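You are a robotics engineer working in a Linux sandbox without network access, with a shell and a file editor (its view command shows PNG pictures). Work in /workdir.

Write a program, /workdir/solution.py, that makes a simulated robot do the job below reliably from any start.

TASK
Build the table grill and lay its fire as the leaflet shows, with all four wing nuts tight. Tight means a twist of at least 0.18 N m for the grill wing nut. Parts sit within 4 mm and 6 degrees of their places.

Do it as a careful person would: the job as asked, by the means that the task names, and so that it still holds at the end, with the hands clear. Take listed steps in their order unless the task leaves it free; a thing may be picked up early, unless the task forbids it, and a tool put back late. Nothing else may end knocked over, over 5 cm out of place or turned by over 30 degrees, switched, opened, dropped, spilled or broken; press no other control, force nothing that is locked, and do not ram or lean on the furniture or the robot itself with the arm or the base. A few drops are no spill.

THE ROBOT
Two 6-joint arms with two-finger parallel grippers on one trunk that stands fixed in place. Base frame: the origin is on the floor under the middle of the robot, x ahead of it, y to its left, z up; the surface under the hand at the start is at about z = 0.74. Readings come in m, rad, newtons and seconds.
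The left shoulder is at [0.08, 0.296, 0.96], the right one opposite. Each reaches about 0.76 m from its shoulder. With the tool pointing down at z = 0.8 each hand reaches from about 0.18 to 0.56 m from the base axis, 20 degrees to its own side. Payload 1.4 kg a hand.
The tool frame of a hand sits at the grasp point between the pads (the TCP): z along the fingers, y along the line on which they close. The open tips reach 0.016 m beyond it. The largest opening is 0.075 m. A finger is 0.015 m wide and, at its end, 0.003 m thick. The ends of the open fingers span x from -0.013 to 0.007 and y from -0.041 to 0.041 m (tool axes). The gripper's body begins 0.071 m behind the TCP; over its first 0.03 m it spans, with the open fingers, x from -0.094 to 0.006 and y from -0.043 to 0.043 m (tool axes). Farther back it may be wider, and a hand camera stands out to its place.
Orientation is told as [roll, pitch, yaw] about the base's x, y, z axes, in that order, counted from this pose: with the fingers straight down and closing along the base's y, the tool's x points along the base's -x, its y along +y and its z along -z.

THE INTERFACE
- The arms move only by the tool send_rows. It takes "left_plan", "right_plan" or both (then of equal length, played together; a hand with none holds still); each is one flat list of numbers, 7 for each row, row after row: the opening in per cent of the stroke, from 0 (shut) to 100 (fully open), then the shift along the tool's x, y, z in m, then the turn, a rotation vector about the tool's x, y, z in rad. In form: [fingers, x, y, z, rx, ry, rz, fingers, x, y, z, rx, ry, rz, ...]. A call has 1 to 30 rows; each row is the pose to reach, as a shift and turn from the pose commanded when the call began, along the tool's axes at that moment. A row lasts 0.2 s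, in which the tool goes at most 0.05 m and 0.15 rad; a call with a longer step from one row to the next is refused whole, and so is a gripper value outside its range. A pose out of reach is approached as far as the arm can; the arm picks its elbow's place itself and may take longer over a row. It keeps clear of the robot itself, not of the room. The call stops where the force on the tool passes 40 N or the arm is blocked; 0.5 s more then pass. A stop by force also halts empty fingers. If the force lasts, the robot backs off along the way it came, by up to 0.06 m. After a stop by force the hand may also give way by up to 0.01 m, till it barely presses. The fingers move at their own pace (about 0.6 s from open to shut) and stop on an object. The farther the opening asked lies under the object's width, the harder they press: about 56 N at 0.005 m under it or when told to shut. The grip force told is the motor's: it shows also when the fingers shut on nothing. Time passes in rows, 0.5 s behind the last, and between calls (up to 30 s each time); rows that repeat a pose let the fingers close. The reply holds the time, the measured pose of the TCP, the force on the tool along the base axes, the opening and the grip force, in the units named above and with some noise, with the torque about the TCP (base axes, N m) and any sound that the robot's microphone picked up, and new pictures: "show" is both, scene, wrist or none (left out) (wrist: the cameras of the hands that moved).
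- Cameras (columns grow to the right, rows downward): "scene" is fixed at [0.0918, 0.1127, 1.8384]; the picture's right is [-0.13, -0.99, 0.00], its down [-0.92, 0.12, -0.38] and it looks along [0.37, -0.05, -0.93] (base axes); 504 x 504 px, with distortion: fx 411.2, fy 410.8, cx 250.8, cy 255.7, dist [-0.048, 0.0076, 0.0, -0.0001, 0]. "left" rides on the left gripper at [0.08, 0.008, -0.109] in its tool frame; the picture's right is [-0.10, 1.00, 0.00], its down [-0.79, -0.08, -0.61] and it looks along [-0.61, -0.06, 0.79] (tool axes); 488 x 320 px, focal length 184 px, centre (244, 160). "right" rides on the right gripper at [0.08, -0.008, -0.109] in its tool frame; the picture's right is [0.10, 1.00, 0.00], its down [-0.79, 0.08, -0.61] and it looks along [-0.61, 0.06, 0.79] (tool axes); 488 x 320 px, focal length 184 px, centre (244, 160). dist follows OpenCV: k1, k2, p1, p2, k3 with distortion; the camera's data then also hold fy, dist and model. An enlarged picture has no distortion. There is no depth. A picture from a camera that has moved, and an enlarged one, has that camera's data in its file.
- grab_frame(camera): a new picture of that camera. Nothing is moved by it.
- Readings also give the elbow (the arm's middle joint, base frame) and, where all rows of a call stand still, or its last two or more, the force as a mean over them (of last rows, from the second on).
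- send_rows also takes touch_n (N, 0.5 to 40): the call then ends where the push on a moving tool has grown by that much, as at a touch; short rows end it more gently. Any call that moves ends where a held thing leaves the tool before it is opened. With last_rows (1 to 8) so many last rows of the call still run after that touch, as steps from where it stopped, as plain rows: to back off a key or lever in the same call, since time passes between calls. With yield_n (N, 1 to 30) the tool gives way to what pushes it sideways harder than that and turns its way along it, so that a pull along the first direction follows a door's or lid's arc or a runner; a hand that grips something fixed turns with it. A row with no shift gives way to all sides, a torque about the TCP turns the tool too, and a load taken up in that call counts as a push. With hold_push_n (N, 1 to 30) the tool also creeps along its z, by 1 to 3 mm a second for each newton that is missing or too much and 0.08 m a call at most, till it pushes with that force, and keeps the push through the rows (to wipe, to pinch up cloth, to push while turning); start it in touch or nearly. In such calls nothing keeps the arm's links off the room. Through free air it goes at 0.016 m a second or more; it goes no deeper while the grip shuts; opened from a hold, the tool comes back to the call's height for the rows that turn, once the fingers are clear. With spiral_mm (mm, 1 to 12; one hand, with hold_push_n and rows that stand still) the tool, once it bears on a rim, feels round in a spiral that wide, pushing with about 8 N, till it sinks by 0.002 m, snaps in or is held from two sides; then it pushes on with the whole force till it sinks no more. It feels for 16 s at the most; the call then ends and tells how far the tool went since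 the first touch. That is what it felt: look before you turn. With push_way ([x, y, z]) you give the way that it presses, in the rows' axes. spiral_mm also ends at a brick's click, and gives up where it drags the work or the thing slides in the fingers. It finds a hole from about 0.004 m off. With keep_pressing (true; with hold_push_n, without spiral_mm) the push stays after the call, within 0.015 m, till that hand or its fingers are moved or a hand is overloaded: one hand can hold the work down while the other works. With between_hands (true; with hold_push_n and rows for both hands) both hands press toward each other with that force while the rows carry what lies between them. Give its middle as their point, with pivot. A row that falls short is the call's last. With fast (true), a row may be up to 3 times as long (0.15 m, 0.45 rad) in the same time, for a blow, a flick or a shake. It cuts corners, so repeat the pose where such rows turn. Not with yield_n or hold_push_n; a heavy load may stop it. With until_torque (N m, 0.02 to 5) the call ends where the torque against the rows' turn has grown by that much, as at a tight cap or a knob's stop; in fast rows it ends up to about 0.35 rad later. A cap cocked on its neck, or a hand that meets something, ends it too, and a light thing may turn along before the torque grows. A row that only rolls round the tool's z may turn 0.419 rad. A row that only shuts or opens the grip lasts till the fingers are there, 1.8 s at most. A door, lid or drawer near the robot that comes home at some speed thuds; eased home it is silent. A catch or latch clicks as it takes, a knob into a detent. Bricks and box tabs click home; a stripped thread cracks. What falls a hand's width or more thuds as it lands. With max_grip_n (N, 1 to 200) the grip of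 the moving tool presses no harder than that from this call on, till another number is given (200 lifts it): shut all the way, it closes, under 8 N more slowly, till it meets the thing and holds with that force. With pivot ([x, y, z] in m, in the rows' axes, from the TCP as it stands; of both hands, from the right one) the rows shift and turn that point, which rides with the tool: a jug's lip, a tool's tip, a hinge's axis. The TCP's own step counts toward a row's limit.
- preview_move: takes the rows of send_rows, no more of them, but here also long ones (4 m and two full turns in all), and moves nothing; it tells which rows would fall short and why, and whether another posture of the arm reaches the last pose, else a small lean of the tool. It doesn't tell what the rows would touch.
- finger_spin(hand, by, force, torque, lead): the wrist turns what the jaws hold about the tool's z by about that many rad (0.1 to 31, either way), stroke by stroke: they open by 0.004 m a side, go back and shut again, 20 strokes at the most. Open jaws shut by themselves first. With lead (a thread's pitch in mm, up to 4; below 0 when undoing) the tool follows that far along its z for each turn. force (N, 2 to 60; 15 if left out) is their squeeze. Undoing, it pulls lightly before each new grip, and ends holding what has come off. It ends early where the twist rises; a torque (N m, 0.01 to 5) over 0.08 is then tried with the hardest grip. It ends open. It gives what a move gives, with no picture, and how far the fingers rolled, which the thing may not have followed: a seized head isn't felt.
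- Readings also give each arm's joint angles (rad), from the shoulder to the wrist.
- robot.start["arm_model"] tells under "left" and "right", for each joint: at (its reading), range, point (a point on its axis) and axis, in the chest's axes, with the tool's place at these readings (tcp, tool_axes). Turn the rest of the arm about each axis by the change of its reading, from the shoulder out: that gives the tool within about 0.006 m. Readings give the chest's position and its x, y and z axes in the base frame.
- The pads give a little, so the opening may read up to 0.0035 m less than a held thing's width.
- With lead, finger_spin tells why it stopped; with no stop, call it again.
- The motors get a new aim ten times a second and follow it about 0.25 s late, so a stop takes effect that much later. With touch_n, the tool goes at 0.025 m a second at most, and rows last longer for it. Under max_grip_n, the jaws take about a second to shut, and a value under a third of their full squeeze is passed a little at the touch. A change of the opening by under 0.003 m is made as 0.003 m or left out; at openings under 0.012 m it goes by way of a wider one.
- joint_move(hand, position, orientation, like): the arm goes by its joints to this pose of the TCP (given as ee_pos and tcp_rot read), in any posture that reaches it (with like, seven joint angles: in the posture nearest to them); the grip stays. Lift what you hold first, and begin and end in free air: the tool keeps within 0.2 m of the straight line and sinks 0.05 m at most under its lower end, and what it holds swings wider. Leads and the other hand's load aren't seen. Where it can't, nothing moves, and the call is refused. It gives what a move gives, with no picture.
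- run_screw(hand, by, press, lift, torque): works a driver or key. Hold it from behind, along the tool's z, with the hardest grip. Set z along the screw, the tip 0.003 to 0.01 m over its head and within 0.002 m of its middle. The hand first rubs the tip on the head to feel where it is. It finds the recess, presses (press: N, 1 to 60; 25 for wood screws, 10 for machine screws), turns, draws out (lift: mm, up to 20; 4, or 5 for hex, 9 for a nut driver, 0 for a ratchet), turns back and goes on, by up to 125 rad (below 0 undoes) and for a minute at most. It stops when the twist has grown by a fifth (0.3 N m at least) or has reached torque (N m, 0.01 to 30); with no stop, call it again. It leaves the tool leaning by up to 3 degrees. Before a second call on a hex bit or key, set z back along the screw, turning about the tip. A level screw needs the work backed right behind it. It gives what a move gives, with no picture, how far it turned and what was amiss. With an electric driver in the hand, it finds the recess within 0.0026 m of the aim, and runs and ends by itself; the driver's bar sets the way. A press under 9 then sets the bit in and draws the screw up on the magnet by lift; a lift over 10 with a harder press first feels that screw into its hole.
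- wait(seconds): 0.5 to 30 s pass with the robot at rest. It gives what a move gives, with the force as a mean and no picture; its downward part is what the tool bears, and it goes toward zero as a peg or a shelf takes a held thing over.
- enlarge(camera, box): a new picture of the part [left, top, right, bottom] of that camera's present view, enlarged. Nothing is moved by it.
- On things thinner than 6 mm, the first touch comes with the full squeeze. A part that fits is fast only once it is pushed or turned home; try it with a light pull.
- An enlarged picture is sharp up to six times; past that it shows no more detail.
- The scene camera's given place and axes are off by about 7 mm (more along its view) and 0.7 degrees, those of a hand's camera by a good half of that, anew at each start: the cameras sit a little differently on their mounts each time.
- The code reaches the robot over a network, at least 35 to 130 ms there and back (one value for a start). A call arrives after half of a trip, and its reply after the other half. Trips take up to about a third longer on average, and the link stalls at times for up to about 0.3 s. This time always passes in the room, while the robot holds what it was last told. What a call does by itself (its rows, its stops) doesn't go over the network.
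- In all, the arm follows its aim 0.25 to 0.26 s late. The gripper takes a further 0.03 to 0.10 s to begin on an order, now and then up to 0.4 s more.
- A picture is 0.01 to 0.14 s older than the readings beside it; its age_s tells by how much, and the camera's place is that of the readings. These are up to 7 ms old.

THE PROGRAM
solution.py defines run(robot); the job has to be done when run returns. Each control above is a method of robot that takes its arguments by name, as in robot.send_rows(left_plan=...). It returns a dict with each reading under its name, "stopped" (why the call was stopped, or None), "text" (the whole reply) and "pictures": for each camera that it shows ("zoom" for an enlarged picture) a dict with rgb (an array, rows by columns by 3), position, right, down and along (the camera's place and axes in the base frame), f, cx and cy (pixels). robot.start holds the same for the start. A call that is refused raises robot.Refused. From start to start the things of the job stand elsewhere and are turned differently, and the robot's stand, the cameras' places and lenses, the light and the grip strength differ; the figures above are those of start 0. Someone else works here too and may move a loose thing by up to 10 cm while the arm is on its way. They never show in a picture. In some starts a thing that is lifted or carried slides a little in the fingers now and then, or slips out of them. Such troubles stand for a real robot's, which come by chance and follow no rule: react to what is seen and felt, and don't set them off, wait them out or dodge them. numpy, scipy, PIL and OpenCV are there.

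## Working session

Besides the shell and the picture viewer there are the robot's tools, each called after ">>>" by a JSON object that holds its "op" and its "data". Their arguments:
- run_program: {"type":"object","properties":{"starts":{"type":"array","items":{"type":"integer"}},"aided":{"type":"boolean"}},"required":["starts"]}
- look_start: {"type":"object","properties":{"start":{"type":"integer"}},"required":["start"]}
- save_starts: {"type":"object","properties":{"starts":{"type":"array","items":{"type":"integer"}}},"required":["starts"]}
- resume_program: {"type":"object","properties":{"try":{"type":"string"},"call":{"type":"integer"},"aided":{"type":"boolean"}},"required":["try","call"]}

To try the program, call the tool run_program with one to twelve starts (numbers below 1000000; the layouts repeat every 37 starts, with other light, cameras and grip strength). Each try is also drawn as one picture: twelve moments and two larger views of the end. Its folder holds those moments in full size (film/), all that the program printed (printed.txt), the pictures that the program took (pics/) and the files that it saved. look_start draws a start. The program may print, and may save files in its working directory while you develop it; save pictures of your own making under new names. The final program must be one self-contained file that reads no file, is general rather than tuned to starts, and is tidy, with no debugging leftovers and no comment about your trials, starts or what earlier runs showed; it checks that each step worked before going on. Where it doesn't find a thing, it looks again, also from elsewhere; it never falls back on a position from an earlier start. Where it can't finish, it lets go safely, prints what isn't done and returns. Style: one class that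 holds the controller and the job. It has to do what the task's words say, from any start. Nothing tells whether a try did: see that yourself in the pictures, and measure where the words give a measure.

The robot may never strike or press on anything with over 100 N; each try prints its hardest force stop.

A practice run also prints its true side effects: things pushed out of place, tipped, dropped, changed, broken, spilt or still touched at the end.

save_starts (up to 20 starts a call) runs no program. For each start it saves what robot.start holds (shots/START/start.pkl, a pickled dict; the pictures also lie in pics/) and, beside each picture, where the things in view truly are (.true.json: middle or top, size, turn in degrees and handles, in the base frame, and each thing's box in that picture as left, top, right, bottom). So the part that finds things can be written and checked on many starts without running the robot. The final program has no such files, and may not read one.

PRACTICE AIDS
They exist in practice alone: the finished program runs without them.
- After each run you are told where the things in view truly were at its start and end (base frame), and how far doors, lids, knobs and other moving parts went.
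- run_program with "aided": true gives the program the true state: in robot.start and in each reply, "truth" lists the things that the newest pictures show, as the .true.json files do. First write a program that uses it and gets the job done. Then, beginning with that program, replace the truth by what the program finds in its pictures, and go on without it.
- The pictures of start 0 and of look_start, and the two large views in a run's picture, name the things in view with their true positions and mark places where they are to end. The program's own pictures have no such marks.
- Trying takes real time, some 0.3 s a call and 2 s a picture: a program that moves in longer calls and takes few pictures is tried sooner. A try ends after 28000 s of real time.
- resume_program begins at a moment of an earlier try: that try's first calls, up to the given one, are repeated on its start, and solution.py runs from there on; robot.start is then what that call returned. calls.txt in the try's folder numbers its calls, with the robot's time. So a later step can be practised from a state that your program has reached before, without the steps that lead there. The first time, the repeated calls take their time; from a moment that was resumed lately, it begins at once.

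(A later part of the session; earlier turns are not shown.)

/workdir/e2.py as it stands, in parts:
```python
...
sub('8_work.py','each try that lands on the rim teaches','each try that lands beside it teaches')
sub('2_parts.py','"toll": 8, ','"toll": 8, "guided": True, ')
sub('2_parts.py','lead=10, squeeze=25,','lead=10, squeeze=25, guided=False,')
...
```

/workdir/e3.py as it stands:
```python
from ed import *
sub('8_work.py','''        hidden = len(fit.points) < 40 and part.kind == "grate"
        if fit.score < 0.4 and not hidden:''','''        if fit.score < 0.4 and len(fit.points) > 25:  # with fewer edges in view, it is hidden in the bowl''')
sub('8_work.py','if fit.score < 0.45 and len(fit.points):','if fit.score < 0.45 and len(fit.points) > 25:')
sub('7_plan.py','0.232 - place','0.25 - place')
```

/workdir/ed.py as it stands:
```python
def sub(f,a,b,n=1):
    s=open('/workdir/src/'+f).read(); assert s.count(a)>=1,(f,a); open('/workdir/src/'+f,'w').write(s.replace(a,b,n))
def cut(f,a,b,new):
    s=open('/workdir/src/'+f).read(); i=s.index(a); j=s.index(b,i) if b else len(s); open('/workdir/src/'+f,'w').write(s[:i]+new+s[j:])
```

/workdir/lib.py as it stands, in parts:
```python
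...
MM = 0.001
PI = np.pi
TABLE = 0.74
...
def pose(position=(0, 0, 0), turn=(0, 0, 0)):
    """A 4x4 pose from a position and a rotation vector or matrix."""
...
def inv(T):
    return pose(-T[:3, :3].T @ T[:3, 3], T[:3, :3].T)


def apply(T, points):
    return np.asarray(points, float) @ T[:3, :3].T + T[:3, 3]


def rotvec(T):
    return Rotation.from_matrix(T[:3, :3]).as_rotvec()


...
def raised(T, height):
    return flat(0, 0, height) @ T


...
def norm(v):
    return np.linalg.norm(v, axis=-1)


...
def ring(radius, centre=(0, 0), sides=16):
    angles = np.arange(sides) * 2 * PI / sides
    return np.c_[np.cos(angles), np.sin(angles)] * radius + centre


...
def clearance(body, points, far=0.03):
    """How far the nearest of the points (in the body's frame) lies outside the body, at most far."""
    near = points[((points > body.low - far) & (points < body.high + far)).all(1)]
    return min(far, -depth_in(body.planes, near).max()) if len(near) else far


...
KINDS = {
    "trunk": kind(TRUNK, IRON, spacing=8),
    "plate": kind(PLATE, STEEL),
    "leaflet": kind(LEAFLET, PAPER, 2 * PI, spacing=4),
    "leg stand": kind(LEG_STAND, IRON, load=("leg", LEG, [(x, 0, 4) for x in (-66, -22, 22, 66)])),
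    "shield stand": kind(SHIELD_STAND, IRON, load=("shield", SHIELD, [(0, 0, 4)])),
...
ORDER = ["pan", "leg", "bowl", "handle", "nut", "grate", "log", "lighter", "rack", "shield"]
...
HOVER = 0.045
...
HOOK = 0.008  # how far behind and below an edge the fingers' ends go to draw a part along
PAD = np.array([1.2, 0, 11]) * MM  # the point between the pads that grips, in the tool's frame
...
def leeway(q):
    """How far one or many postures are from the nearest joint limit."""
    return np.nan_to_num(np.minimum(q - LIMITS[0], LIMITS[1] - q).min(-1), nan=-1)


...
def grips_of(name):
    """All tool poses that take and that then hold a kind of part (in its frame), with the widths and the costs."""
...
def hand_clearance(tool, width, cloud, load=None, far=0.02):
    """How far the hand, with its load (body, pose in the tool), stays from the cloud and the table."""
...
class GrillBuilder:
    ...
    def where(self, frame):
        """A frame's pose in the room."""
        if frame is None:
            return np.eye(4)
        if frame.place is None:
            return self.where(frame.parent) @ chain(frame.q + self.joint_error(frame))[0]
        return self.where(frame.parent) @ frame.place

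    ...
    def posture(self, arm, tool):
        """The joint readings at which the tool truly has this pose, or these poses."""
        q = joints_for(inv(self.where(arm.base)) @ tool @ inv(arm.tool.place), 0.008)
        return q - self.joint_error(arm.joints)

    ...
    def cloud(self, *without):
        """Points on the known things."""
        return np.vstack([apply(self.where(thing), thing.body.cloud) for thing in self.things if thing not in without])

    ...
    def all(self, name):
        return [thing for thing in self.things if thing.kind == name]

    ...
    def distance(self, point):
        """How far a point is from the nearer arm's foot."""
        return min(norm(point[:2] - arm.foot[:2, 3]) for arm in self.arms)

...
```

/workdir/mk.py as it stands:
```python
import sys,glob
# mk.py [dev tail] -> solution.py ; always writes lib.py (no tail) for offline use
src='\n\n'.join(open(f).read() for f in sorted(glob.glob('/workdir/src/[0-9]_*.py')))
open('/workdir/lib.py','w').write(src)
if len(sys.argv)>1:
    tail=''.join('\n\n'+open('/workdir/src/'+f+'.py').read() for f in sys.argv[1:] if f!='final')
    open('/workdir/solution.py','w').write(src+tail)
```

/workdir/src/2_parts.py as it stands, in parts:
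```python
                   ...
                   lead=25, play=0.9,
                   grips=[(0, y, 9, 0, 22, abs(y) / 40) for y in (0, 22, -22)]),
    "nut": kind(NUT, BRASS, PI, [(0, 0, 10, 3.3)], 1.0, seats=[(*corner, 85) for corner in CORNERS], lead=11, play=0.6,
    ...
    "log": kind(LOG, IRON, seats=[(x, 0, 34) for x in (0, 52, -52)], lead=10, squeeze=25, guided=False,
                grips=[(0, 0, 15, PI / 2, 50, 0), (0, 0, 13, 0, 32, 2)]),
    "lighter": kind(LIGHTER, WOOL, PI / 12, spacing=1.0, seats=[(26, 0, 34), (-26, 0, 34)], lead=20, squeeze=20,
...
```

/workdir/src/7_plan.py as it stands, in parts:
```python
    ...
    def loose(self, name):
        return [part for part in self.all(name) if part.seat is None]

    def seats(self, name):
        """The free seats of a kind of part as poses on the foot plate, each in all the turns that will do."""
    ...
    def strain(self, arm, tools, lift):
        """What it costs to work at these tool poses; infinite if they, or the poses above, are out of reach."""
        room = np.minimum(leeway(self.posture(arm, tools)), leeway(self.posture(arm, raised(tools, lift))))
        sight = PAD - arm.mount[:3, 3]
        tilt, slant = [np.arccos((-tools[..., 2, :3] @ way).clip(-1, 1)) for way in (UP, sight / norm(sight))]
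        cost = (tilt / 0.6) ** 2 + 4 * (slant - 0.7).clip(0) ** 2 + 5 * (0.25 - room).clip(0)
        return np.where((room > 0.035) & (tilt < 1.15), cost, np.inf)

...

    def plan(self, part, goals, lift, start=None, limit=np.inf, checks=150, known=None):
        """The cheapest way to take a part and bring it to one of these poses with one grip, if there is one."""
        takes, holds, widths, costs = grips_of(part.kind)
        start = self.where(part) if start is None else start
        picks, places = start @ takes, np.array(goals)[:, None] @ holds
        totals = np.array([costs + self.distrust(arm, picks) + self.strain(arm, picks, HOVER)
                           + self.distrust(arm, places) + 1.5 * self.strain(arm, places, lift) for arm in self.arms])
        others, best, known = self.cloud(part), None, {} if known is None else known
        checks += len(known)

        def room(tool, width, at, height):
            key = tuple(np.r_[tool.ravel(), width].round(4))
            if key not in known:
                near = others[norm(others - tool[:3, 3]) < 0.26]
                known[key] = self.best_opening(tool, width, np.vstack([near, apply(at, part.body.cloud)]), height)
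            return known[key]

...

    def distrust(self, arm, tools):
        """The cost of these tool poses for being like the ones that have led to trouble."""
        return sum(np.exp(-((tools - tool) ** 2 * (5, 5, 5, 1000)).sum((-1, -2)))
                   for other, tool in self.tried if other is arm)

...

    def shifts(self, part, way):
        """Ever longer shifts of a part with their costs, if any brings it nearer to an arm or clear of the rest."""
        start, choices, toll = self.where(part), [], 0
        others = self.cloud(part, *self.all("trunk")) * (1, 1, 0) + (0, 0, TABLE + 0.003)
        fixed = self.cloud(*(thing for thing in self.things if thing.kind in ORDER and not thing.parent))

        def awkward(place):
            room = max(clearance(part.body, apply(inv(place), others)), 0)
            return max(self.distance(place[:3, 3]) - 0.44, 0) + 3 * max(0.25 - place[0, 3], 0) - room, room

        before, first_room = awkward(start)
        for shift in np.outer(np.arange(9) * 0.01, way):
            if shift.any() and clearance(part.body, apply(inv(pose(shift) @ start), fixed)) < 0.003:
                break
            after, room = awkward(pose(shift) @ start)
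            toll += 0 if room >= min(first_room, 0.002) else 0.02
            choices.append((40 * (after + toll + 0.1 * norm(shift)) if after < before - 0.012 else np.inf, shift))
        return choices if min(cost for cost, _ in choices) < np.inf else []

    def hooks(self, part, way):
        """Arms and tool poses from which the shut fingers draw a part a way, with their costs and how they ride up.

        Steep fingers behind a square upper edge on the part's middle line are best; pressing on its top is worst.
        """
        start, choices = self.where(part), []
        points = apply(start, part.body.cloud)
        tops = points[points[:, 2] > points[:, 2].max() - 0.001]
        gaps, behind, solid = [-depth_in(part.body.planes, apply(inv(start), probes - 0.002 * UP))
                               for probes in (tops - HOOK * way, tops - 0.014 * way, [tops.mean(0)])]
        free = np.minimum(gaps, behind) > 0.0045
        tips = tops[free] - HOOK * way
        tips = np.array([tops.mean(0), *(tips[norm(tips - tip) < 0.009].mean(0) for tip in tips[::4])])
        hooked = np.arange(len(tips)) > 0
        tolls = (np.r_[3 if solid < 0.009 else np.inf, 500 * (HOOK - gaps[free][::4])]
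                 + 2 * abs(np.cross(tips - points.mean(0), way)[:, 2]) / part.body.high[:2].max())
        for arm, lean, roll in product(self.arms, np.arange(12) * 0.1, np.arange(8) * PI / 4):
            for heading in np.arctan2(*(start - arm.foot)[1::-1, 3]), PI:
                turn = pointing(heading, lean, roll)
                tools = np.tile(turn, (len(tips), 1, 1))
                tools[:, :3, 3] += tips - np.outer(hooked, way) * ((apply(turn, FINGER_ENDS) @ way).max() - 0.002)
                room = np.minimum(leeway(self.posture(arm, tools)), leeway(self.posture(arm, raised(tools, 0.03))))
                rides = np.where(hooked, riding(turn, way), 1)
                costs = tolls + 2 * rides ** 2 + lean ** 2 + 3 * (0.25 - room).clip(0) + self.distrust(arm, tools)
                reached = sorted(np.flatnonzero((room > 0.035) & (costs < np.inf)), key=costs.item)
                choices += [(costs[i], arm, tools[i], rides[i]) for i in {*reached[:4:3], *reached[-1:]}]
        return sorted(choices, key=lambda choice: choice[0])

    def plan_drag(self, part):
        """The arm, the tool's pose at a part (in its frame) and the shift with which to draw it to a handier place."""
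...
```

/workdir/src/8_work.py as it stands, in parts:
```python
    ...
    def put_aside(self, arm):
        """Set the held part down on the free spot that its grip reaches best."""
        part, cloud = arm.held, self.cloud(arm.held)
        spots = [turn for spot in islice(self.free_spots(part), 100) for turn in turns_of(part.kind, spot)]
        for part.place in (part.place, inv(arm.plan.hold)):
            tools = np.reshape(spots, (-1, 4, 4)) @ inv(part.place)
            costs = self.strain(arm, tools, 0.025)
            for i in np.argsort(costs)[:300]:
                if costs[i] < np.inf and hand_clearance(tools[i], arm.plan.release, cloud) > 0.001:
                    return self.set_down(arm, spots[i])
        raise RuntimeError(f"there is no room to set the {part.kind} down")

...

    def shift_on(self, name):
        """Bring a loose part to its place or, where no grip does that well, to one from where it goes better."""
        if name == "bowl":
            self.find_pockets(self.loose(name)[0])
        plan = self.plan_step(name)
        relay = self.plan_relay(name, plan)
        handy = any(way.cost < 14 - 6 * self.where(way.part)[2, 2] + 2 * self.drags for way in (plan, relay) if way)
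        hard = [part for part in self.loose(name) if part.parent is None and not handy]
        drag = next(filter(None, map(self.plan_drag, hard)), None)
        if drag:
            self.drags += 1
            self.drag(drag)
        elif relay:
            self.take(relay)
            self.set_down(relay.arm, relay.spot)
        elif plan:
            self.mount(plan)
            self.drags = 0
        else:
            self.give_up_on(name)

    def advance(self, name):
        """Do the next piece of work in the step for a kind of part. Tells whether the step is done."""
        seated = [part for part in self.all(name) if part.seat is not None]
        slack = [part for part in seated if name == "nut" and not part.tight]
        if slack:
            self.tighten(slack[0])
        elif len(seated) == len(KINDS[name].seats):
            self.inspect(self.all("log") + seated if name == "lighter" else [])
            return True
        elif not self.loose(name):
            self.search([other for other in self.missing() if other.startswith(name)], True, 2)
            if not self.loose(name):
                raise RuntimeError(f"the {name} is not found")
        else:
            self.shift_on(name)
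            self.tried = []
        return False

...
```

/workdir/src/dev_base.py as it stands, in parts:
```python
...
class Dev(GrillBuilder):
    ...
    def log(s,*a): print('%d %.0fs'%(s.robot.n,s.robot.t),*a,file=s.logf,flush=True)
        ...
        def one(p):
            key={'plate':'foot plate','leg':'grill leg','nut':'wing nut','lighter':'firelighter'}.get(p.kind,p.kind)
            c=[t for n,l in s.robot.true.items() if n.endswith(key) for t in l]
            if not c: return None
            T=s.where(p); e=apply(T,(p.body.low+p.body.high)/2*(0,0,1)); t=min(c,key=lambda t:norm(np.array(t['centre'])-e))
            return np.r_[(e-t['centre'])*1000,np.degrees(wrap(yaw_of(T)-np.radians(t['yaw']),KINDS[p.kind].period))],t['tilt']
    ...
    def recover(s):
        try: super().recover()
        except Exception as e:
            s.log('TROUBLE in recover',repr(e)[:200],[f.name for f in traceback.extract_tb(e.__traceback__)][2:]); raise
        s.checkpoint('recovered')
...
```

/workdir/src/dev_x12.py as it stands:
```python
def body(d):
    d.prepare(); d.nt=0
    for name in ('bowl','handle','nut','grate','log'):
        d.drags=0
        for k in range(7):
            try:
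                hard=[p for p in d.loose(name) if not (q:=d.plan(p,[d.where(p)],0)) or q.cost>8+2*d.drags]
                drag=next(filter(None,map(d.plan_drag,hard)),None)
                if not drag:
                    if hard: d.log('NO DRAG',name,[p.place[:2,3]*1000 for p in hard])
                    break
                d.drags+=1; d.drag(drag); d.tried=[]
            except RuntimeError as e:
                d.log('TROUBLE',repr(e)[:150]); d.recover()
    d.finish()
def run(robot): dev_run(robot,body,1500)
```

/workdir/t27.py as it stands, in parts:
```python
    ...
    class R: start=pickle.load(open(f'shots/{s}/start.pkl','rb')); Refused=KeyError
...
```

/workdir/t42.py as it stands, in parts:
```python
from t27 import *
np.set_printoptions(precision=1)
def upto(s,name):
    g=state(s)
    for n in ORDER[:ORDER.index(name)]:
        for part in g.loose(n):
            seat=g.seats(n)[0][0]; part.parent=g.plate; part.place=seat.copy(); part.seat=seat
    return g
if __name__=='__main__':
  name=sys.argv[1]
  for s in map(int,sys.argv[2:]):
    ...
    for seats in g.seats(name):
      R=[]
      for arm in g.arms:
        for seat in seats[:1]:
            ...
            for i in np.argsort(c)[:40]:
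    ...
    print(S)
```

```bash
cd /workdir; cat > e4.py <<'E'
from ed import *
cut('7_plan.py','        for shift in np.outer(np.arange(9)','    def hooks(','''        for shift in np.outer(np.arange(9) * 0.01, way):
            moved, cost = pose(shift) @ start, np.inf
            if shift.any() and clearance(part.body, apply(inv(moved), fixed)) < 0.003:
                break
            after, room = awkward(moved)
            toll += 0 if room >= min(first_room, 0.002) else 0.02
            if after < before - 0.012:
                grip = self.plan(part, [moved], 0, moved, 14, 40)
                cost = 40 * (after + toll + 0.1 * norm(shift)) + (grip.cost if grip else 14) / 2
            choices.append((cost, shift))
        return choices if min(cost for cost, _ in choices) < np.inf else []

''')
E
python3 e4.py; python3 mk.py
(ONLY=grate,bowl timeout 500 python3 t27.py 7 16 17 21 24 6 > /tmp/a.txt 2>&1 &  ONLY=log,handle,nut timeout 500 python3 t27.py 6 9 18 5 23 14 > /tmp/b.txt 2>&1; wait); cat /tmp/a.txt /tmp/b.txt | sed 's/  */ /g; s/\. / /g;s/\.\]/]/g; s/pan leg//;s/lig rac shi//'
```

```text
7:  bow R1 0 han nut gra [ 693 -326] D[-74 31]17@[ 60 -21 16] p3 R4^ 2 log  9s
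16:  bow R4 0 han nut gra [ 674 -275] D[-80 0]11@[-61 -16 15] p2 R4^ 2 log  9s
17:  bow [753 560] D[-74 -31]34@[-78 62 46] p6 8L2 han nut gra [ 790 -172] D[-80 0]57@[-34 -4 17] p10 [ 710 -172] D[-74 -31]34@[34 -4 16] p6 R4 2 log  12s
21:  bow R2 1 han nut gra R5 2 log  3s
24:  bow R1 0 han nut ? ? gra [ 676 -394] D[-74 -31]23@[58 16 17] p2 R5^ 2 log  9s
6:  bow [714 438]c9 D[-74 -31]23@[-74 6 46] p4 R3 0 han nut gra R3 2 log  7s
6:  bow han 3 1 nut 4 2 1 1 gra log R0 2 R0 1 [ 669 -333] D[-80 0]34@[ -9 -33 29] p3 R1 0  39s
9:  bow han 2 2 nut 1 1 1 1 gra log R0 0 R0 0 [606 39] D[ 0 80]23@[ 2 2 29] p7 R4 0  14s
18:  bow han 1 R1 1 nut 1 1 1 1 gra log R0 1 R4 0 [725 -84] D[-74 -31]52@[-16 1 30] p5 R6 0  19s
5:  bow han [184 93] D[ 37 -15]23@[-3 -0 15] p6 1 [ 194 -103] D[19 46]34@[-11 -80 17] p2 [213 -57] D[ 7 -7]17@[-22 16 15] p1 NONE[220 -64] nut 1 1 1 ? gra log 1 0 2  33s
23:  bow han R1 1 [500 -35] D[ -8 -18]11@[ 0 -80 15] p3 R1 1 nut 1 1 1 2 gra log 1 R1 0 R3 0  23s
14:  bow han 1 1 nut 1 [209 271] D[50 0]23@[-24 2 19] p2 1 ? ? gra log 1 2 R0 0  8s
```

```bash
cd /workdir; cat > t43.py <<'E'
from t42 import *
g=upto(5,'handle'); a,b=g.loose('handle')
if a.place[1,3]<0: a,b=b,a
for k in (0,1):
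  seat=pose(np.array(KINDS['handle'].seats[k])*MM); a.parent=g.plate; a.place=seat; a.seat=seat
  print('first at',g.where(a)[:2,3]*1000)
  for way in np.c_[ring(1.0), np.zeros(16)]:
    sh=g.shifts(b,way)
    if sh:
        H=g.hooks(b,way); others=g.cloud(b)
        ok=[h for h in H if hand_clearance(raised(h[2],-HOOK*(1-h[3])),0,others)>.002]
        print(way[:2],np.array([c for c,_ in sh]),len(H),[round(float(h[0]),1) for h in ok[:2]])
E
python3 t43.py | sed 's/  */ /g'
```

```text
first at [329.3 132. ]
[1. 0.] [ inf 11.9 11. ] 679 [1.0, 1.6]
[0.9 0.4] [ inf 12. 11.2] 678 [1.9, 2.2]
[0.7 0.7] [ inf 12.2 11.6 11. ] 379 [2.2, 2.3]
[0.4 0.9] [ inf inf 12.1 11.9 11.6 11.3 11. ] 379 [0.5, 0.7]
[ 0.4 -0.9] [ inf inf 12.1 11.8 11.5 11.2 10.9 10.1 3.7] 682 [1.7, 2.0]
[ 0.7 -0.7] [ inf 12.1 11.6 11. ] 681 [1.2, 1.9]
[ 0.9 -0.4] [ inf 12. 11.2] 684 [1.0, 1.1]
first at [332.7 -68. ]
[1. 0.] [ inf 11.9 11. ] 679 [1.0, 1.6]
[0.9 0.4] [ inf 12. 11.2] 678 [1.9, 2.2]
[0.7 0.7] [ inf 12.2 11.6 11. ] 379 [2.2, 2.3]
[0.4 0.9] [ inf inf 12.1 11.9 11.6 11.3 11. ] 379 [0.5, 0.7]
[ 0.4 -0.9] [ inf inf 12.1 11.8 11.5 11.2 10.9 10.1 4.1] 682 [4.6, 4.8]
[ 0.7 -0.7] [ inf 12.1 11.6 11. ] 681 [2.6, 4.2]
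[ 0.9 -0.4] [ inf 12. 11.2] 684 [1.1, 1.8]
```

```bash
cd /workdir; cat > e5.py <<'E'
from ed import *
cut('7_plan.py','    def shifts(self','    def hooks(','''    def shifts(self, part, way):
        """Ever longer shifts of a part with their costs, if any makes it easier to grip, nearer or more free."""
        others = self.cloud(part, *self.all("trunk")) * (1, 1, 0) + (0, 0, TABLE + 0.003)
        fixed = self.cloud(*(thing for thing in self.things if thing.kind in ORDER and not thing.parent))
        shifts, rooms, costs = np.outer(np.arange(9) * 0.01, way), [], []
        for shift in shifts:
            moved = pose(shift) @ part.place
            if costs and clearance(part.body, apply(inv(moved), fixed)) < 0.003:
                break
            rooms.append(max(clearance(part.body, apply(inv(moved), others)), 0))
            bumps = sum(room < min(rooms[0], 0.002) for room in rooms)
            remote = max(self.distance(moved[:3, 3]) - 0.44, 0) + 3 * max(0.25 - moved[0, 3], 0)
            grip = self.plan(part, [moved], 0, moved, 14, 40)
            costs.append(40 * (remote - rooms[-1]) + 4 * norm(shift) + 0.8 * bumps + (grip.cost if grip else 14) / 2)
        costs = np.where(np.less(costs, costs[0] - 0.3), costs, np.inf)
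        return list(zip(costs, shifts)) if costs.min() < np.inf else []

''')
E
python3 e5.py; python3 mk.py
(ONLY=grate,bowl timeout 500 python3 t27.py 7 17 6 > /tmp/a.txt 2>&1 &  ONLY=handle timeout 500 python3 t27.py 5 23 > /tmp/b.txt 2>&1; wait); cat /tmp/a.txt /tmp/b.txt | sed 's/  */ /g; s/\. / /g;s/\.\]/]/g; s/pan leg//;s/lig rac shi//'
```

```text
7:  bow R1 0 han nut gra [ 693 -326] D[-74 31]17@[ 60 -21 16] p3 R4^ 2 log  9s
17:  bow [753 560] D[-74 -31]34@[-78 62 46] p6 8L2 han nut gra [ 790 -172] D[-80 0]57@[-34 -4 17] p10 [ 710 -172] D[-74 -31]34@[34 -4 16] p6 R4 2 log  16s
6:  bow [714 438]c9 D[-74 -31]23@[-74 6 46] p4 R3 0 han nut gra R3 2 log  11s
5:  bow han [184 93] D[ 37 -15]23@[-3 -0 15] p6 1 [ 194 -103] D[19 46]34@[-11 -80 17] p2 [213 -57] D[ 7 -7]17@[-22 16 15] p1 NONE[220 -64] nut ? gra log  70s
23:  bow han R1 1 [500 -35] D[ -8 -18]11@[ 0 -80 15] p3 R1 1 nut gra log  13s
```

```bash
cd /workdir; cat > t43.py <<'E'
from t42 import *
g=upto(5,'handle'); a,b=g.loose('handle')
if a.place[1,3]<0: a,b=b,a
for k in (0,1):
  seat=pose(np.array(KINDS['handle'].seats[k])*MM); a.parent=g.plate; a.place=seat; a.seat=seat
  print('first at',g.where(a)[:2,3]*1000)
  for way in np.c_[ring(1.0), np.zeros(16)]:
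    t=time.time(); sh=g.shifts(b,way)
    if sh:
        H=g.hooks(b,way); others=g.cloud(b); R=[]
        for toll,arm,tool,ride in H:
            low=raised(tool,-HOOK*(1-ride)); why='ok'
            for i,(c,s) in enumerate(sh):
                m=pose(s*1.1)@low
                if leeway(g.posture(arm,m))<.03: why='reach %s'%g.posture(arm,m); break
                if hand_clearance(m,0,others,far=.003)<.002: why=min((hand_clearance(m,0,apply(g.where(t),t.body.cloud)),t.kind) for t in g.things if t is not b)[1] if i>2 else ''; break
            R.append((-i-(why=='ok'),round(float(toll),1),arm.name,why))
        print(way[:2],np.array([c for c,_ in sh]),sorted(R)[:2])
E
python3 t43.py | sed 's/  */ /g'
```

```text
first at [329.3 132. ]
[1. 0.] [ inf 11.9 11. ] [(-3, 2.3, 'right', 'ok'), (-3, 5.1, 'left', 'ok')]
[0.9 0.4] [ inf 12. 11.2] [(-3, 1.9, 'left', 'ok'), (-3, 2.9, 'left', 'ok')]
[0.7 0.7] [ inf 12.2 11.6 11. ] [(-4, 2.2, 'right', 'ok'), (-4, 2.3, 'right', 'ok')]
[0.4 0.9] [ inf 12.4 12.1 11.9 11.6 11.3 11. ] [(-6, 0.5, 'right', 'bowl'), (-5, 0.7, 'right', 'bowl')]
[ 0.4 -0.9] [ inf 12.4 12.1 11.8 11.5 11.2 10.9 10.1 3.7] [(-9, 4.6, 'right', 'ok'), (-5, 2.4, 'left', 'reach [-1.1 1.4 -1. -0.1 -0.4 -0.5]')]
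[ 0.7 -0.7] [ inf 12.1 11.6 11. ] [(-4, 5.1, 'left', 'ok'), (-3, 5.2, 'left', 'reach [-1.1 1.4 -1. -0.1 -0.4 -0.5]')]
[ 0.9 -0.4] [ inf 12. 11.2] [(-3, 1.1, 'left', 'ok'), (-3, 5.1, 'left', 'ok')]
first at [332.7 -68. ]
[1. 0.] [ inf 11.9 11. ] [(-3, 2.3, 'right', 'ok'), (-3, 5.1, 'left', 'ok')]
[0.9 0.4] [ inf 12. 11.2] [(-3, 1.9, 'left', 'ok'), (-3, 5.1, 'left', 'ok')]
[0.7 0.7] [ inf 12.2 11.6 11. ] [(-4, 2.2, 'right', 'ok'), (-4, 2.3, 'right', 'ok')]
[0.4 0.9] [ inf 12.4 12.1 11.9 11.6 11.3 11. ] [(-6, 0.5, 'right', 'handle'), (-5, 0.7, 'right', 'bowl')]
[ 0.4 -0.9] [ inf 12.4 12.1 11.8 11.5 11.2 10.9 10.1 4.1] [(-4, 4.6, 'right', 'handle'), (-4, 5.1, 'left', 'reach [-1.2 nan nan nan -0.3 -0.4]')]
[ 0.7 -0.7] [ inf 12.1 11.6 11. ] [(-4, 5.1, 'left', 'ok'), (-3, 5.2, 'left', 'reach [-1.1 1.4 -1. -0.1 -0.4 -0.5]')]
[ 0.9 -0.4] [ inf 12. 11.2] [(-3, 1.1, 'left', 'ok'), (-3, 5.1, 'left', 'ok')]
```

```bash
cd /workdir; cat > e6.py <<'E'
from ed import *
sub('2_parts.py','''for y in (0, 22, -22)]),''','''for y in (0, 22, -22)],
                   aslant=[(0, y, 11, 0, 22, 1 + abs(y) / 40) for y in (0, 25, -25)]),''')
sub('2_parts.py','''(0, 0, 13, 0, 32, 2)]),''','''(0, 0, 13, 0, 32, 2)], aslant=[(0, 0, 17, PI / 2, 50, 1)]),''')
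E
python3 e6.py; python3 mk.py
(ONLY=log timeout 500 python3 t27.py 6 9 18 > /tmp/a.txt 2>&1 &  ONLY=handle timeout 500 python3 t27.py 5 23 > /tmp/b.txt 2>&1; wait); cat /tmp/a.txt /tmp/b.txt | sed 's/  */ /g; s/\. / /g;s/\.\]/]/g; s/pan leg//;s/lig rac shi//'
```

```text
6:  bow han nut gra log R0 2 R0 1 [ 669 -333] D[-80 0]34@[ -9 -33 29] p3 R1 0  12s
9:  bow han nut gra log R0 0 R0 0 [606 39] D[ 7 -7]17@[-18 -3 29] p0 R8 0  14s
18:  bow han nut gra log R0 1 R4 0 [725 -84] D[-74 -31]52@[-16 1 30] p5 R6 0  7s
5:  bow han [184 93] D[ 37 -15]23@[-3 -0 15] p6 1 [ 194 -103] D[19 46]34@[-11 -80 17] p2 [213 -57] D[ 7 -7]17@[-22 16 15] p1 NONE[220 -64] nut ? gra log  74s
23:  bow han R1 1 [500 -35] D[ -8 -18]11@[ 0 -80 15] p3 R1 1 nut gra log  15s
```

```bash
cd /workdir; cat > t44.py <<'E'
from t42 import *
for upto_ in ('handle','pan'):
 g=upto(5,upto_)
 for b in g.loose('handle'):
  takes,holds,widths,costs=grips_of('handle'); others=g.cloud(b)
  for dx in (0,.02):
    st=pose((dx,0,0))@b.place; R=[]
    for arm in g.arms:
        c=costs+g.strain(arm,st@takes,HOVER)
        for i in np.flatnonzero(c<99):
            T=st@takes[i]; w=widths[i]+.008
            r=min((min(hand_clearance(raised(T,h),w,apply(g.where(t),t.body.cloud)) for h in (0,.02,.045)),t.kind) for t in g.things if norm((g.where(t)-T)[:2,3])<.3)
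            R.append((-round(r[0]*1000,1),r[1],round(c[i],1),arm.name[0],'y%.0f t%.0f l%.0f'%(apply(holds[i],PAD)[1]*1000,np.degrees(np.arcsin(-holds[i][2,0])),rotvec(inv(holds[i])@takes[i])[0]/.09)))
    print(upto_,st[:2,3]*1000,len(R),sorted(R)[:3])
E
python3 t44.py | sed 's/  */ /g; s/np.float64//g'
```

```text
handle [184. 93.] 574 [((0.2), 'trunk', (4.2), 'l', 'y-25 t-15 l3'), ((1.5), 'trunk', (4.0), 'l', 'y-25 t-7 l3'), ((1.8), 'trunk', (3.8), 'l', 'y0 t-22 l3')]
handle [204. 93.] 588 [((-2.9), 'bowl', (2.5), 'l', 'y0 t0 l2'), ((-2.9), 'bowl', (3.2), 'l', 'y-25 t0 l2'), ((-2.2), 'bowl', (2.6), 'l', 'y0 t8 l2')]
handle [ 194. -103.] 557 [((3.0), 'trunk', (3.2), 'r', 'y25 t0 l-2'), ((3.3), 'bowl', (3.2), 'r', 'y25 t-7 l-2'), ((3.6), 'leg', (4.3), 'r', 'y25 t15 l-3')]
handle [ 214. -103.] 571 [((-1.4), 'bowl', (4.0), 'l', 'y25 t0 l3'), ((-0.5), 'trunk', (5.5), 'r', 'y25 t38 l-2'), ((0.1), 'bowl', (5.8), 'r', 'y0 t38 l-3')]
pan [184. 93.] 574 [((-0.2), 'handle', (4.4), 'l', 'y-25 t-22 l3'), ((-0.1), 'handle', (4.9), 'l', 'y-25 t-30 l3'), ((0.2), 'trunk', (4.1), 'l', 'y0 t-30 l3')]
pan [204. 93.] 588 [((-3.3), 'handle', (2.6), 'l', 'y-25 t-15 l1'), ((-2.9), 'handle', (2.5), 'l', 'y0 t0 l2'), ((-2.9), 'handle', (3.2), 'l', 'y-25 t0 l2')]
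pan [ 194. -103.] 557 [((-2.9), 'handle', (2.8), 'r', 'y25 t-22 l-1'), ((-2.0), 'handle', (3.1), 'r', 'y25 t-30 l-1'), ((-1.8), 'handle', (3.3), 'r', 'y25 t-15 l-2')]
pan [ 214. -103.] 571 [((-4.4), 'handle', (1.4), 'r', 'y0 t-22 l0'), ((-4.4), 'handle', (2.4), 'r', 'y25 t0 l-1'), ((-4.1), 'handle', (1.8), 'r', 'y0 t-30 l0')]
```

```bash
cd /workdir; cat > e7.py <<'E'
from ed import *
sub('2_parts.py',''', aslant=[(0, 0, 17, PI / 2, 50, 1)]),''','''),''')
sub('2_parts.py','22, 1 + abs(y) / 40) for y in (0, 25','22, 3 + abs(y) / 40) for y in (0, 25')
sub('7_plan.py','checks=150, known=None):','checks=150, known=None, others=None):')
sub('7_plan.py','''        others, best, known = self.cloud(part), None, {} if known is None else known
''','''        others = self.cloud(part) if others is None else others
        best, known = None, {} if known is None else known
''')
sub('7_plan.py','''    def distrust(''','''    def foreseen(self, part):
        """Points on the things besides a part, and on the grill as it will stand."""
        grill = [apply(self.where(self.plate) @ pose(np.array(seat) * MM), KINDS[name].body.cloud)
                 for name in ("leg", "bowl", "handle", "nut") for seat in KINDS[name].seats]
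        return np.vstack([self.cloud(part), *grill])

    def distrust(''')
sub('8_work.py','part, cloud = arm.held, self.cloud(arm.held)','part, cloud = arm.held, self.foreseen(arm.held)')
sub('8_work.py','''    def shift_on(''','''    def make_room(self):
        """Move a part that could not be gripped with the grill standing beside it. Tells whether there was one."""
        near = [part for name in ORDER[3:-1] for part in self.loose(name)
                if self.drags < 6 and norm((part.place - self.plate.place)[:2, 3]) < 0.21]
        for part in near:
            if not self.plan(part, [part.place], 0, limit=3, others=self.foreseen(part)):
                plan = self.plan(part, [part.place], 0, limit=3)
                drag = not plan and self.distance(part.place[:3, 3]) < 0.45 and self.plan_drag(part)
                self.drags += bool(plan or drag)
                if plan:
                    self.take(plan)
                    self.put_aside(plan.arm)
                elif drag:
                    self.drag(drag)
                if plan or drag:
                    return True
        return False

    def shift_on(''')
sub('8_work.py','''        else:
            self.shift_on(name)''','''        elif seated or name != "leg" or not self.make_room():
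            self.shift_on(name)''')
E
python3 e7.py; python3 mk.py; cat > t45.py <<'E'
from t42 import *
np.set_printoptions(precision=0)
for s in map(int,sys.argv[1:]):
    g=upto(s,'leg'); S=f'{s}:'; t0=time.time()
    def take(plan): global S; S+=' take %s%s c%.1f'%(plan.part.kind,plan.part.place[:2,3]*1000,plan.cost); plan.arm.held=plan.part; plan.arm.plan=plan; plan.part.place=inv(plan.hold); plan.part.parent=plan.arm.tool
    def set_down(arm,spot): global S; S+=' to%s'%(spot[:2,3]*1000); arm.held.parent=None; arm.held.place=spot; arm.held=None
    def drag(d): global S; S+=' drag %s%s%s p%.0f'%(d.part.kind,d.part.place[:2,3]*1000,d.shift[:2]*1000,d.press); d.part.place=pose(d.shift)@d.part.place
    g.take,g.set_down,g.drag=take,set_down,drag
    for k in range(8):
        try:
            if not g.make_room(): break
        except RuntimeError as e: S+=str(e); break
    print(S,'%.0fs'%(time.time()-t0),flush=True)
E
(timeout 550 python3 t45.py $(seq 0 12) > /tmp/a.txt 2>&1 &  timeout 550 python3 t45.py $(seq 13 24) > /tmp/b.txt 2>&1; wait); cat /tmp/a.txt /tmp/b.txt | sed 's/  */ /g; s/\. / /g;s/\.\]/]/g' | tr '\n' ';'
```

```text
0: 0s;1: 0s;2: 0s;3: 0s;4: 0s;5: drag handle[184 93][46 19] p3 take handle[230 112] c0.6 to[300 220] drag handle[ 194 -103][ 31 -74] p1 26s;6: take handle[413 226] c0.6 to[340 -80] 1s;7: 0s;8: 0s;9: 0s;10: 0s;11: 0s;12: 0s;13: 0s;14: drag nut[209 271][30 0] p2 10s;15: 0s;16: 0s;17: 0s;18: 0s;19: 0s;20: 0s;21: 0s;22: 0s;23: 0s;24: 0s;
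```

```bash
cd /workdir; python3 - <<'E'
from ed import *
sub('dev_x12.py',"""    for name in (""","""    for k in range(7):
        try:
            if not d.make_room(): break
        except RuntimeError as e:
            d.log('TROUBLE',repr(e)[:150]); d.recover()
    for name in (""")
E
python3 mk.py dev_base dev_show dev_x12; cat src/dev_show.py
```

```text
def show(d,plan):
    T=d.where(plan.part)@plan.take; U=(d.goal(plan.part.kind,plan.seat) if hasattr(plan,'seat') else plan.spot)@plan.hold
    d.log('PLAN',plan.part.name,plan.arm.name,'cost %.1f'%plan.cost,'seat',plan.seat[:2,3]*1000 if hasattr(plan,'seat') else 'table','pad',apply(plan.hold,PAD)*1000,'tilt %.0f'%np.degrees(np.arcsin(-T[2,0])),'yaws %.0f %.0f'%(np.degrees(yaw_of(T@DOWN)),np.degrees(yaw_of(U@DOWN))),'%.0f %.0f'%(plan.opening*1000,plan.release*1000),'lean %.2f'%rotvec(inv(plan.hold)@plan.take)[0],'from',d.where(plan.part)[:2,3]*1000)
def off(d,plan,tag): d.log('  ',tag,d.offset(plan.arm,plan.seat)*1000,'F',d.robot.last[plan.arm.name+'_contact_force'])
```

>>> {"op": "run_program", "data": {"starts": [5,6,7,9,14,17,18]}}

```text
start 5: the program ran to its end; ended at 209 s after 139 calls; force stops 0; side effects: none; picture: runs/055_start5/film.png
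truly, at the start (base frame, m): grill foot plate middle [0.331, 0.032, 0.752], turned 91.0 degrees; ash pan middle [0.26, 0.323, 0.748], turned -91.0 degrees; grill leg middle [0.485, 0.181, 0.789], turned -90.0 degrees; grill leg middle [0.485, 0.137, 0.789], turned -90.0 degrees; grill leg middle [0.485, 0.093, 0.789], turned -90.0 degrees; grill leg middle [0.485, 0.049, 0.789], turned -90.0 degrees; fire bowl middle [0.491, 0.354, 0.762], turned 107.0 degrees; grill handle middle [0.184, 0.093, 0.747], turned 9.0 degrees; grill handle middle [0.194, -0.103, 0.747], turned -18.0 degrees; charcoal grate middle [0.604, -0.309, 0.747], turned -162.0 degrees; charcoal log middle [0.228, -0.289, 0.754], turned -149.0 degrees; charcoal log middle [0.514, -0.181, 0.754], turned -23.0 degrees; charcoal log middle [0.277, -0.427, 0.754], turned -144.0 degrees; wood-wool firelighter middle [0.342, -0.458, 0.755], turned -150.0 degrees; wood-wool firelighter middle [0.448, -0.152, 0.755], turned 179.0 degrees; cooking rack middle [0.363, -0.248, 0.759], turned -82.0 degrees
truly, at the end (base frame, m): grill foot plate middle [0.331, 0.032, 0.752], turned 91.0 degrees; ash pan middle [0.26, 0.323, 0.748], turned -91.0 degrees; grill leg middle [0.485, 0.181, 0.789], turned -90.0 degrees; grill leg middle [0.485, 0.137, 0.789], turned -90.0 degrees; grill leg middle [0.485, 0.093, 0.789], turned -90.0 degrees; grill leg middle [0.485, 0.049, 0.789], turned -90.0 degrees; fire bowl middle [0.491, 0.354, 0.762], turned 107.0 degrees; grill handle middle [0.184, 0.093, 0.747], turned 9.0 degrees; grill handle middle [0.221, -0.134, 0.747], turned -19.0 degrees; charcoal grate middle [0.604, -0.309, 0.747], turned -162.0 degrees; charcoal log middle [0.228, -0.289, 0.754],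 turned -149.0 degrees; charcoal log middle [0.514, -0.181, 0.754], turned -23.0 degrees; charcoal log middle [0.277, -0.427, 0.754], turned -144.0 degrees; wood-wool firelighter middle [0.342, -0.458, 0.755], turned -150.0 degrees; wood-wool firelighter middle [0.448, -0.152, 0.755], turned 179.0 degrees; cooking rack middle [0.363, -0.248, 0.759], turned -82.0 degrees
onal arguments but 3 were given

start 6: the program ran to its end; ended at 103 s after 71 calls; force stops 0; side effects: none; picture: runs/055_start6/film.png
truly, at the start (base frame, m): grill foot plate middle [0.509, 0.073, 0.752], turned -89.0 degrees; ash pan middle [0.483, 0.395, 0.748], turned -172.0 degrees; grill leg middle [0.635, 0.231, 0.789], turned -90.0 degrees; grill leg middle [0.635, 0.187, 0.789], turned -90.0 degrees; grill leg middle [0.635, 0.143, 0.789], turned -90.0 degrees; grill leg middle [0.635, 0.099, 0.789], turned -90.0 degrees; fire bowl middle [0.714, 0.438, 0.762], turned 20.0 degrees; grill handle middle [0.413, 0.226, 0.747], turned -89.0 degrees; grill handle middle [0.374, 0.04, 0.747], turned 0.0 degrees; charcoal grate middle [0.596, -0.209, 0.747], turned 86.0 degrees; charcoal log middle [0.361, -0.347, 0.754], turned -94.0 degrees; charcoal log middle [0.669, -0.333, 0.754], turned 112.0 degrees; charcoal log middle [0.339, -0.252, 0.754], turned -31.0 degrees; wood-wool firelighter middle [0.521, -0.364, 0.755], turned -179.0 degrees; wood-wool firelighter middle [0.327, -0.016, 0.755], turned 34.0 degrees; cooking rack middle [0.458, -0.202, 0.759], turned -97.0 degrees
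truly, at the end (base frame, m): grill foot plate middle [0.509, 0.073, 0.752], turned -89.0 degrees; ash pan middle [0.483, 0.395, 0.748], turned -172.0 degrees; grill leg middle [0.635, 0.231, 0.789], turned -90.0 degrees; grill leg middle [0.635, 0.187, 0.789], turned -90.0 degrees; grill leg middle [0.635, 0.143, 0.789], turned -90.0 degrees; grill leg middle [0.635, 0.099, 0.789], turned -90.0 degrees; fire bowl middle [0.714, 0.438, 0.762], turned 20.0 degrees; grill handle middle [0.413, 0.226, 0.747], turned -89.0 degrees; grill handle middle [0.374, 0.04, 0.747], turned 0.0 degrees; charcoal grate middle [0.596, -0.209, 0.747], turned 86.0 degrees; charcoal log middle [0.361, -0.347, 0.754], turned -94.0 degrees; charcoal log middle [0.669, -0.333, 0.754], turned 112.0 degrees; charcoal log middle [0.339, -0.252, 0.754], turned -31.0 degrees; wood-wool firelighter middle [0.521, -0.364, 0.755], turned -179.0 degrees; wood-wool firelighter middle [0.327, -0.016, 0.755], turned 34.0 degrees; cooking rack middle [0.458, -0.202, 0.759], turned -97.0 degrees
 object has no attribute 'spot'

start 7: the program ran to its end; ended at 116 s after 83 calls; force stops 0; side effects: none; picture: runs/055_start7/film.png
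truly, at the start (base frame, m): grill foot plate middle [0.443, -0.034, 0.752], turned 110.0 degrees; ash pan middle [0.334, 0.33, 0.748], turned -90.0 degrees; grill leg middle [0.585, 0.131, 0.789], turned -90.0 degrees; grill leg middle [0.585, 0.087, 0.789], turned -90.0 degrees; grill leg middle [0.585, 0.043, 0.789], turned -90.0 degrees; grill leg middle [0.585, -0.001, 0.789], turned -90.0 degrees; fire bowl middle [0.604, 0.38, 0.762], turned -125.0 degrees; grill handle middle [0.275, 0.048, 0.747], turned -6.0 degrees; grill handle middle [0.287, -0.147, 0.747], turned 173.0 degrees; charcoal grate middle [0.693, -0.326, 0.747], turned -180.0 degrees; charcoal log middle [0.35, -0.309, 0.754], turned -179.0 degrees; charcoal log middle [0.556, -0.443, 0.754], turned 23.0 degrees; charcoal log middle [0.331, -0.456, 0.754], turned 97.0 degrees; wood-wool firelighter middle [0.365, -0.51, 0.755], turned 72.0 degrees; wood-wool firelighter middle [0.531, -0.373, 0.755], turned 95.0 degrees; cooking rack middle [0.441, -0.269, 0.759], turned -86.0 degrees
truly, at the end (base frame, m): grill foot plate middle [0.443, -0.034, 0.752], turned 110.0 degrees; ash pan middle [0.334, 0.33, 0.748], turned -90.0 degrees; grill leg middle [0.585, 0.131, 0.789], turned -90.0 degrees; grill leg middle [0.585, 0.087, 0.789], turned -90.0 degrees; grill leg middle [0.585, 0.043, 0.789], turned -90.0 degrees; grill leg middle [0.585, -0.001, 0.789], turned -90.0 degrees; fire bowl middle [0.604, 0.38, 0.762], turned -125.0 degrees; grill handle middle [0.275, 0.048, 0.747], turned -6.0 degrees; grill handle middle [0.287, -0.147, 0.747], turned 173.0 degrees; charcoal grate middle [0.626, -0.309, 0.747], turned 179.0 degrees; charcoal log middle [0.556, -0.443, 0.754],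 turned 23.0 degrees; charcoal log middle [0.331, -0.456, 0.754], turned 97.0 degrees; wood-wool firelighter middle [0.365, -0.51, 0.755], turned 72.0 degrees; cooking rack middle [0.441, -0.269, 0.759], turned -86.0 degrees; wind shield middle [0.584, -0.105, 0.783], turned -90.0 degrees; grill wing nut middle [0.427, 0.16, 0.749], turned 19.0 degrees
onal arguments but 3 were given

start 9: the program ran to its end; ended at 201 s after 132 calls; force stops 0; side effects: none; picture: runs/055_start9/film.png
truly, at the start (base frame, m): grill foot plate middle [0.415, 0.14, 0.752], turned -99.0 degrees; ash pan middle [0.325, 0.5, 0.748], turned 96.0 degrees; grill leg middle [0.535, 0.281, 0.789], turned -90.0 degrees; grill leg middle [0.535, 0.237, 0.789], turned -90.0 degrees; grill leg middle [0.535, 0.193, 0.789], turned -90.0 degrees; grill leg middle [0.535, 0.149, 0.789], turned -90.0 degrees; fire bowl middle [0.507, 0.472, 0.762], turned -97.0 degrees; grill handle middle [0.257, 0.372, 0.747], turned -95.0 degrees; grill handle middle [0.215, 0.003, 0.747], turned -166.0 degrees; charcoal grate middle [0.581, -0.139, 0.747], turned 100.0 degrees; charcoal log middle [0.54, -0.261, 0.754], turned -90.0 degrees; charcoal log middle [0.289, -0.271, 0.754], turned -42.0 degrees; charcoal log middle [0.606, 0.039, 0.754], turned -64.0 degrees; wood-wool firelighter middle [0.233, 0.116, 0.755], turned 176.0 degrees; wood-wool firelighter middle [0.391, -0.266, 0.755], turned -103.0 degrees; cooking rack middle [0.358, -0.104, 0.759], turned -43.0 degrees
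truly, at the end (base frame, m): grill foot plate middle [0.415, 0.14, 0.752], turned -99.0 degrees; ash pan middle [0.325, 0.5, 0.748], turned 96.0 degrees; grill leg middle [0.535, 0.281, 0.789], turned -90.0 degrees; grill leg middle [0.535, 0.237, 0.789], turned -90.0 degrees; grill leg middle [0.535, 0.193, 0.789], turned -90.0 degrees; grill leg middle [0.535, 0.149, 0.789], turned -90.0 degrees; fire bowl middle [0.507, 0.472, 0.762], turned -97.0 degrees; grill handle middle [0.257, 0.372, 0.747], turned -95.0 degrees; grill handle middle [0.215, 0.003, 0.747], turned -166.0 degrees; charcoal grate middle [0.581, -0.139, 0.747], turned 100.0 degrees; charcoal log middle [0.54, -0.261, 0.754], turned -90.0 degrees; charcoal log middle [0.289, -0.271, 0.754], turned -42.0 degrees; charcoal log middle [0.601, -0.011, 0.754], turned -139.0 degrees; wood-wool firelighter middle [0.233, 0.116, 0.755], turned 176.0 degrees; wood-wool firelighter middle [0.391, -0.266, 0.755], turned -103.0 degrees; cooking rack middle [0.358, -0.104, 0.759], turned -43.0 degrees
onal arguments but 3 were given

start 14: the program ran to its end; ended at 135 s after 93 calls; force stops 0; side effects: none; picture: runs/055_start14/film.png
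truly, at the start (base frame, m): grill foot plate middle [0.394, 0.21, 0.752], turned -86.0 degrees; ash pan middle [0.356, 0.602, 0.748], turned 154.0 degrees; grill leg middle [0.535, 0.331, 0.789], turned -90.0 degrees; grill leg middle [0.535, 0.287, 0.789], turned -90.0 degrees; grill leg middle [0.535, 0.243, 0.789], turned -90.0 degrees; grill leg middle [0.535, 0.199, 0.789], turned -90.0 degrees; fire bowl middle [0.612, 0.509, 0.762], turned -8.0 degrees; grill handle middle [0.272, 0.248, 0.747], turned 6.0 degrees; grill handle middle [0.241, 0.019, 0.747], turned -6.0 degrees; charcoal grate middle [0.589, -0.14, 0.747], turned 82.0 degrees; charcoal log middle [0.25, -0.166, 0.754], turned 8.0 degrees; charcoal log middle [0.309, 0.029, 0.754], turned 11.0 degrees; charcoal log middle [0.406, -0.325, 0.754], turned -10.0 degrees; wood-wool firelighter middle [0.45, -0.186, 0.755], turned 64.0 degrees; wood-wool firelighter middle [0.491, 0.028, 0.755], turned -92.0 degrees; cooking rack middle [0.398, -0.037, 0.759], turned -92.0 degrees
truly, at the end (base frame, m): grill foot plate middle [0.394, 0.21, 0.752], turned -86.0 degrees; ash pan middle [0.356, 0.602, 0.748], turned 154.0 degrees; grill leg middle [0.535, 0.331, 0.789], turned -90.0 degrees; grill leg middle [0.535, 0.287, 0.789], turned -90.0 degrees; grill leg middle [0.535, 0.243, 0.789], turned -90.0 degrees; grill leg middle [0.535, 0.199, 0.789], turned -90.0 degrees; fire bowl middle [0.612, 0.509, 0.762], turned -8.0 degrees; grill handle middle [0.276, 0.248, 0.747], turned 2.0 degrees; grill handle middle [0.241, 0.019, 0.747], turned -6.0 degrees; charcoal grate middle [0.589, -0.14, 0.747], turned 82.0 degrees; charcoal log middle [0.25, -0.166, 0.754], turned 8.0 degrees; charcoal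 log middle [0.309, 0.029, 0.754], turned 11.0 degrees; charcoal log middle [0.406, -0.325, 0.754], turned -10.0 degrees; wood-wool firelighter middle [0.45, -0.186, 0.755], turned 64.0 degrees; wood-wool firelighter middle [0.491, 0.028, 0.755], turned -92.0 degrees; cooking rack middle [0.398, -0.037, 0.759], turned -92.0 degrees
onal arguments but 3 were given

start 17: the program ran to its end; ended at 110 s after 75 calls; force stops 0; side effects: none; picture: runs/055_start17/film.png
truly, at the start (base frame, m): grill foot plate middle [0.493, 0.18, 0.752], turned -96.0 degrees; ash pan middle [0.465, 0.609, 0.748], turned -82.0 degrees; grill leg middle [0.635, 0.331, 0.789], turned -90.0 degrees; grill leg middle [0.635, 0.287, 0.789], turned -90.0 degrees; grill leg middle [0.635, 0.243, 0.789], turned -90.0 degrees; grill leg middle [0.635, 0.199, 0.789], turned -90.0 degrees; fire bowl middle [0.753, 0.56, 0.762], turned 51.0 degrees; grill handle middle [0.418, 0.359, 0.747], turned -112.0 degrees; grill handle middle [0.347, 0.166, 0.747], turned -24.0 degrees; charcoal grate middle [0.79, -0.172, 0.747], turned -80.0 degrees; charcoal log middle [0.5, -0.353, 0.754], turned 32.0 degrees; charcoal log middle [0.42, -0.199, 0.754], turned -26.0 degrees; charcoal log middle [0.521, -0.207, 0.754], turned -174.0 degrees; wood-wool firelighter middle [0.498, -0.275, 0.755], turned 8.0 degrees; wood-wool firelighter middle [0.35, 0.067, 0.755], turned 180.0 degrees; cooking rack middle [0.527, -0.057, 0.759], turned 73.0 degrees
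truly, at the end (base frame, m): grill foot plate middle [0.493, 0.18, 0.752], turned -96.0 degrees; ash pan middle [0.465, 0.609, 0.748], turned -82.0 degrees; grill leg middle [0.635, 0.331, 0.789], turned -90.0 degrees; grill leg middle [0.635, 0.287, 0.789], turned -90.0 degrees; grill leg middle [0.635, 0.243, 0.789], turned -90.0 degrees; grill leg middle [0.635, 0.199, 0.789], turned -90.0 degrees; fire bowl middle [0.68, 0.529, 0.762], turned 52.0 degrees; grill handle middle [0.418, 0.359, 0.747], turned -112.0 degrees; grill handle middle [0.347, 0.166, 0.747], turned -24.0 degrees; charcoal grate middle [0.79, -0.172, 0.747], turned -80.0 degrees; charcoal log middle [0.5, -0.353, 0.754], turned 32.0 degrees; charcoal log middle [0.42, -0.199, 0.754], turned -26.0 degrees; charcoal log middle [0.521, -0.207, 0.754], turned -174.0 degrees; wood-wool firelighter middle [0.498, -0.275, 0.755], turned 8.0 degrees; wood-wool firelighter middle [0.35, 0.067, 0.755], turned 180.0 degrees; cooking rack middle [0.527, -0.057, 0.759], turned 73.0 degrees
onal arguments but 3 were given

start 18: the program ran to its end; ended at 115 s after 82 calls; force stops 0; side effects: none; picture: runs/055_start18/film.png
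truly, at the start (base frame, m): grill foot plate middle [0.425, 0.148, 0.752], turned -87.0 degrees; ash pan middle [0.334, 0.59, 0.748], turned 82.0 degrees; grill leg middle [0.535, 0.281, 0.789], turned -90.0 degrees; grill leg middle [0.535, 0.237, 0.789], turned -90.0 degrees; grill leg middle [0.535, 0.193, 0.789], turned -90.0 degrees; grill leg middle [0.535, 0.149, 0.789], turned -90.0 degrees; fire bowl middle [0.6, 0.527, 0.762], turned -34.0 degrees; grill handle middle [0.495, 0.355, 0.747], turned -81.0 degrees; grill handle middle [0.288, -0.255, 0.747], turned -114.0 degrees; charcoal grate middle [0.461, -0.142, 0.747], turned -85.0 degrees; charcoal log middle [0.26, -0.345, 0.754], turned -26.0 degrees; charcoal log middle [0.66, -0.206, 0.754], turned 3.0 degrees; charcoal log middle [0.725, -0.084, 0.754], turned -144.0 degrees; wood-wool firelighter middle [0.221, 0.041, 0.755], turned -148.0 degrees; wood-wool firelighter middle [0.397, -0.276, 0.755], turned 150.0 degrees; cooking rack middle [0.278, -0.109, 0.759], turned -47.0 degrees
truly, at the end (base frame, m): grill foot plate middle [0.425, 0.148, 0.752], turned -87.0 degrees; ash pan middle [0.334, 0.59, 0.748], turned 82.0 degrees; grill leg middle [0.535, 0.281, 0.789], turned -90.0 degrees; grill leg middle [0.535, 0.237, 0.789], turned -90.0 degrees; grill leg middle [0.535, 0.193, 0.789], turned -90.0 degrees; grill leg middle [0.535, 0.149, 0.789], turned -90.0 degrees; fire bowl middle [0.6, 0.527, 0.762], turned -34.0 degrees; grill handle middle [0.495, 0.355, 0.747], turned -81.0 degrees; grill handle middle [0.288, -0.255, 0.747], turned -114.0 degrees; charcoal grate middle [0.461, -0.142, 0.747], turned -85.0 degrees; charcoal log middle [0.26, -0.345, 0.754], turned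 -26.0 degrees; charcoal log middle [0.66, -0.206, 0.754], turned 3.0 degrees; charcoal log middle [0.646, -0.109, 0.754], turned -143.0 degrees; wood-wool firelighter middle [0.221, 0.041, 0.755], turned -148.0 degrees; cooking rack middle [0.278, -0.109, 0.759], turned -47.0 degrees; wind shield middle [0.534, 0.045, 0.783], turned -90.0 degrees
onal arguments but 3 were given
```

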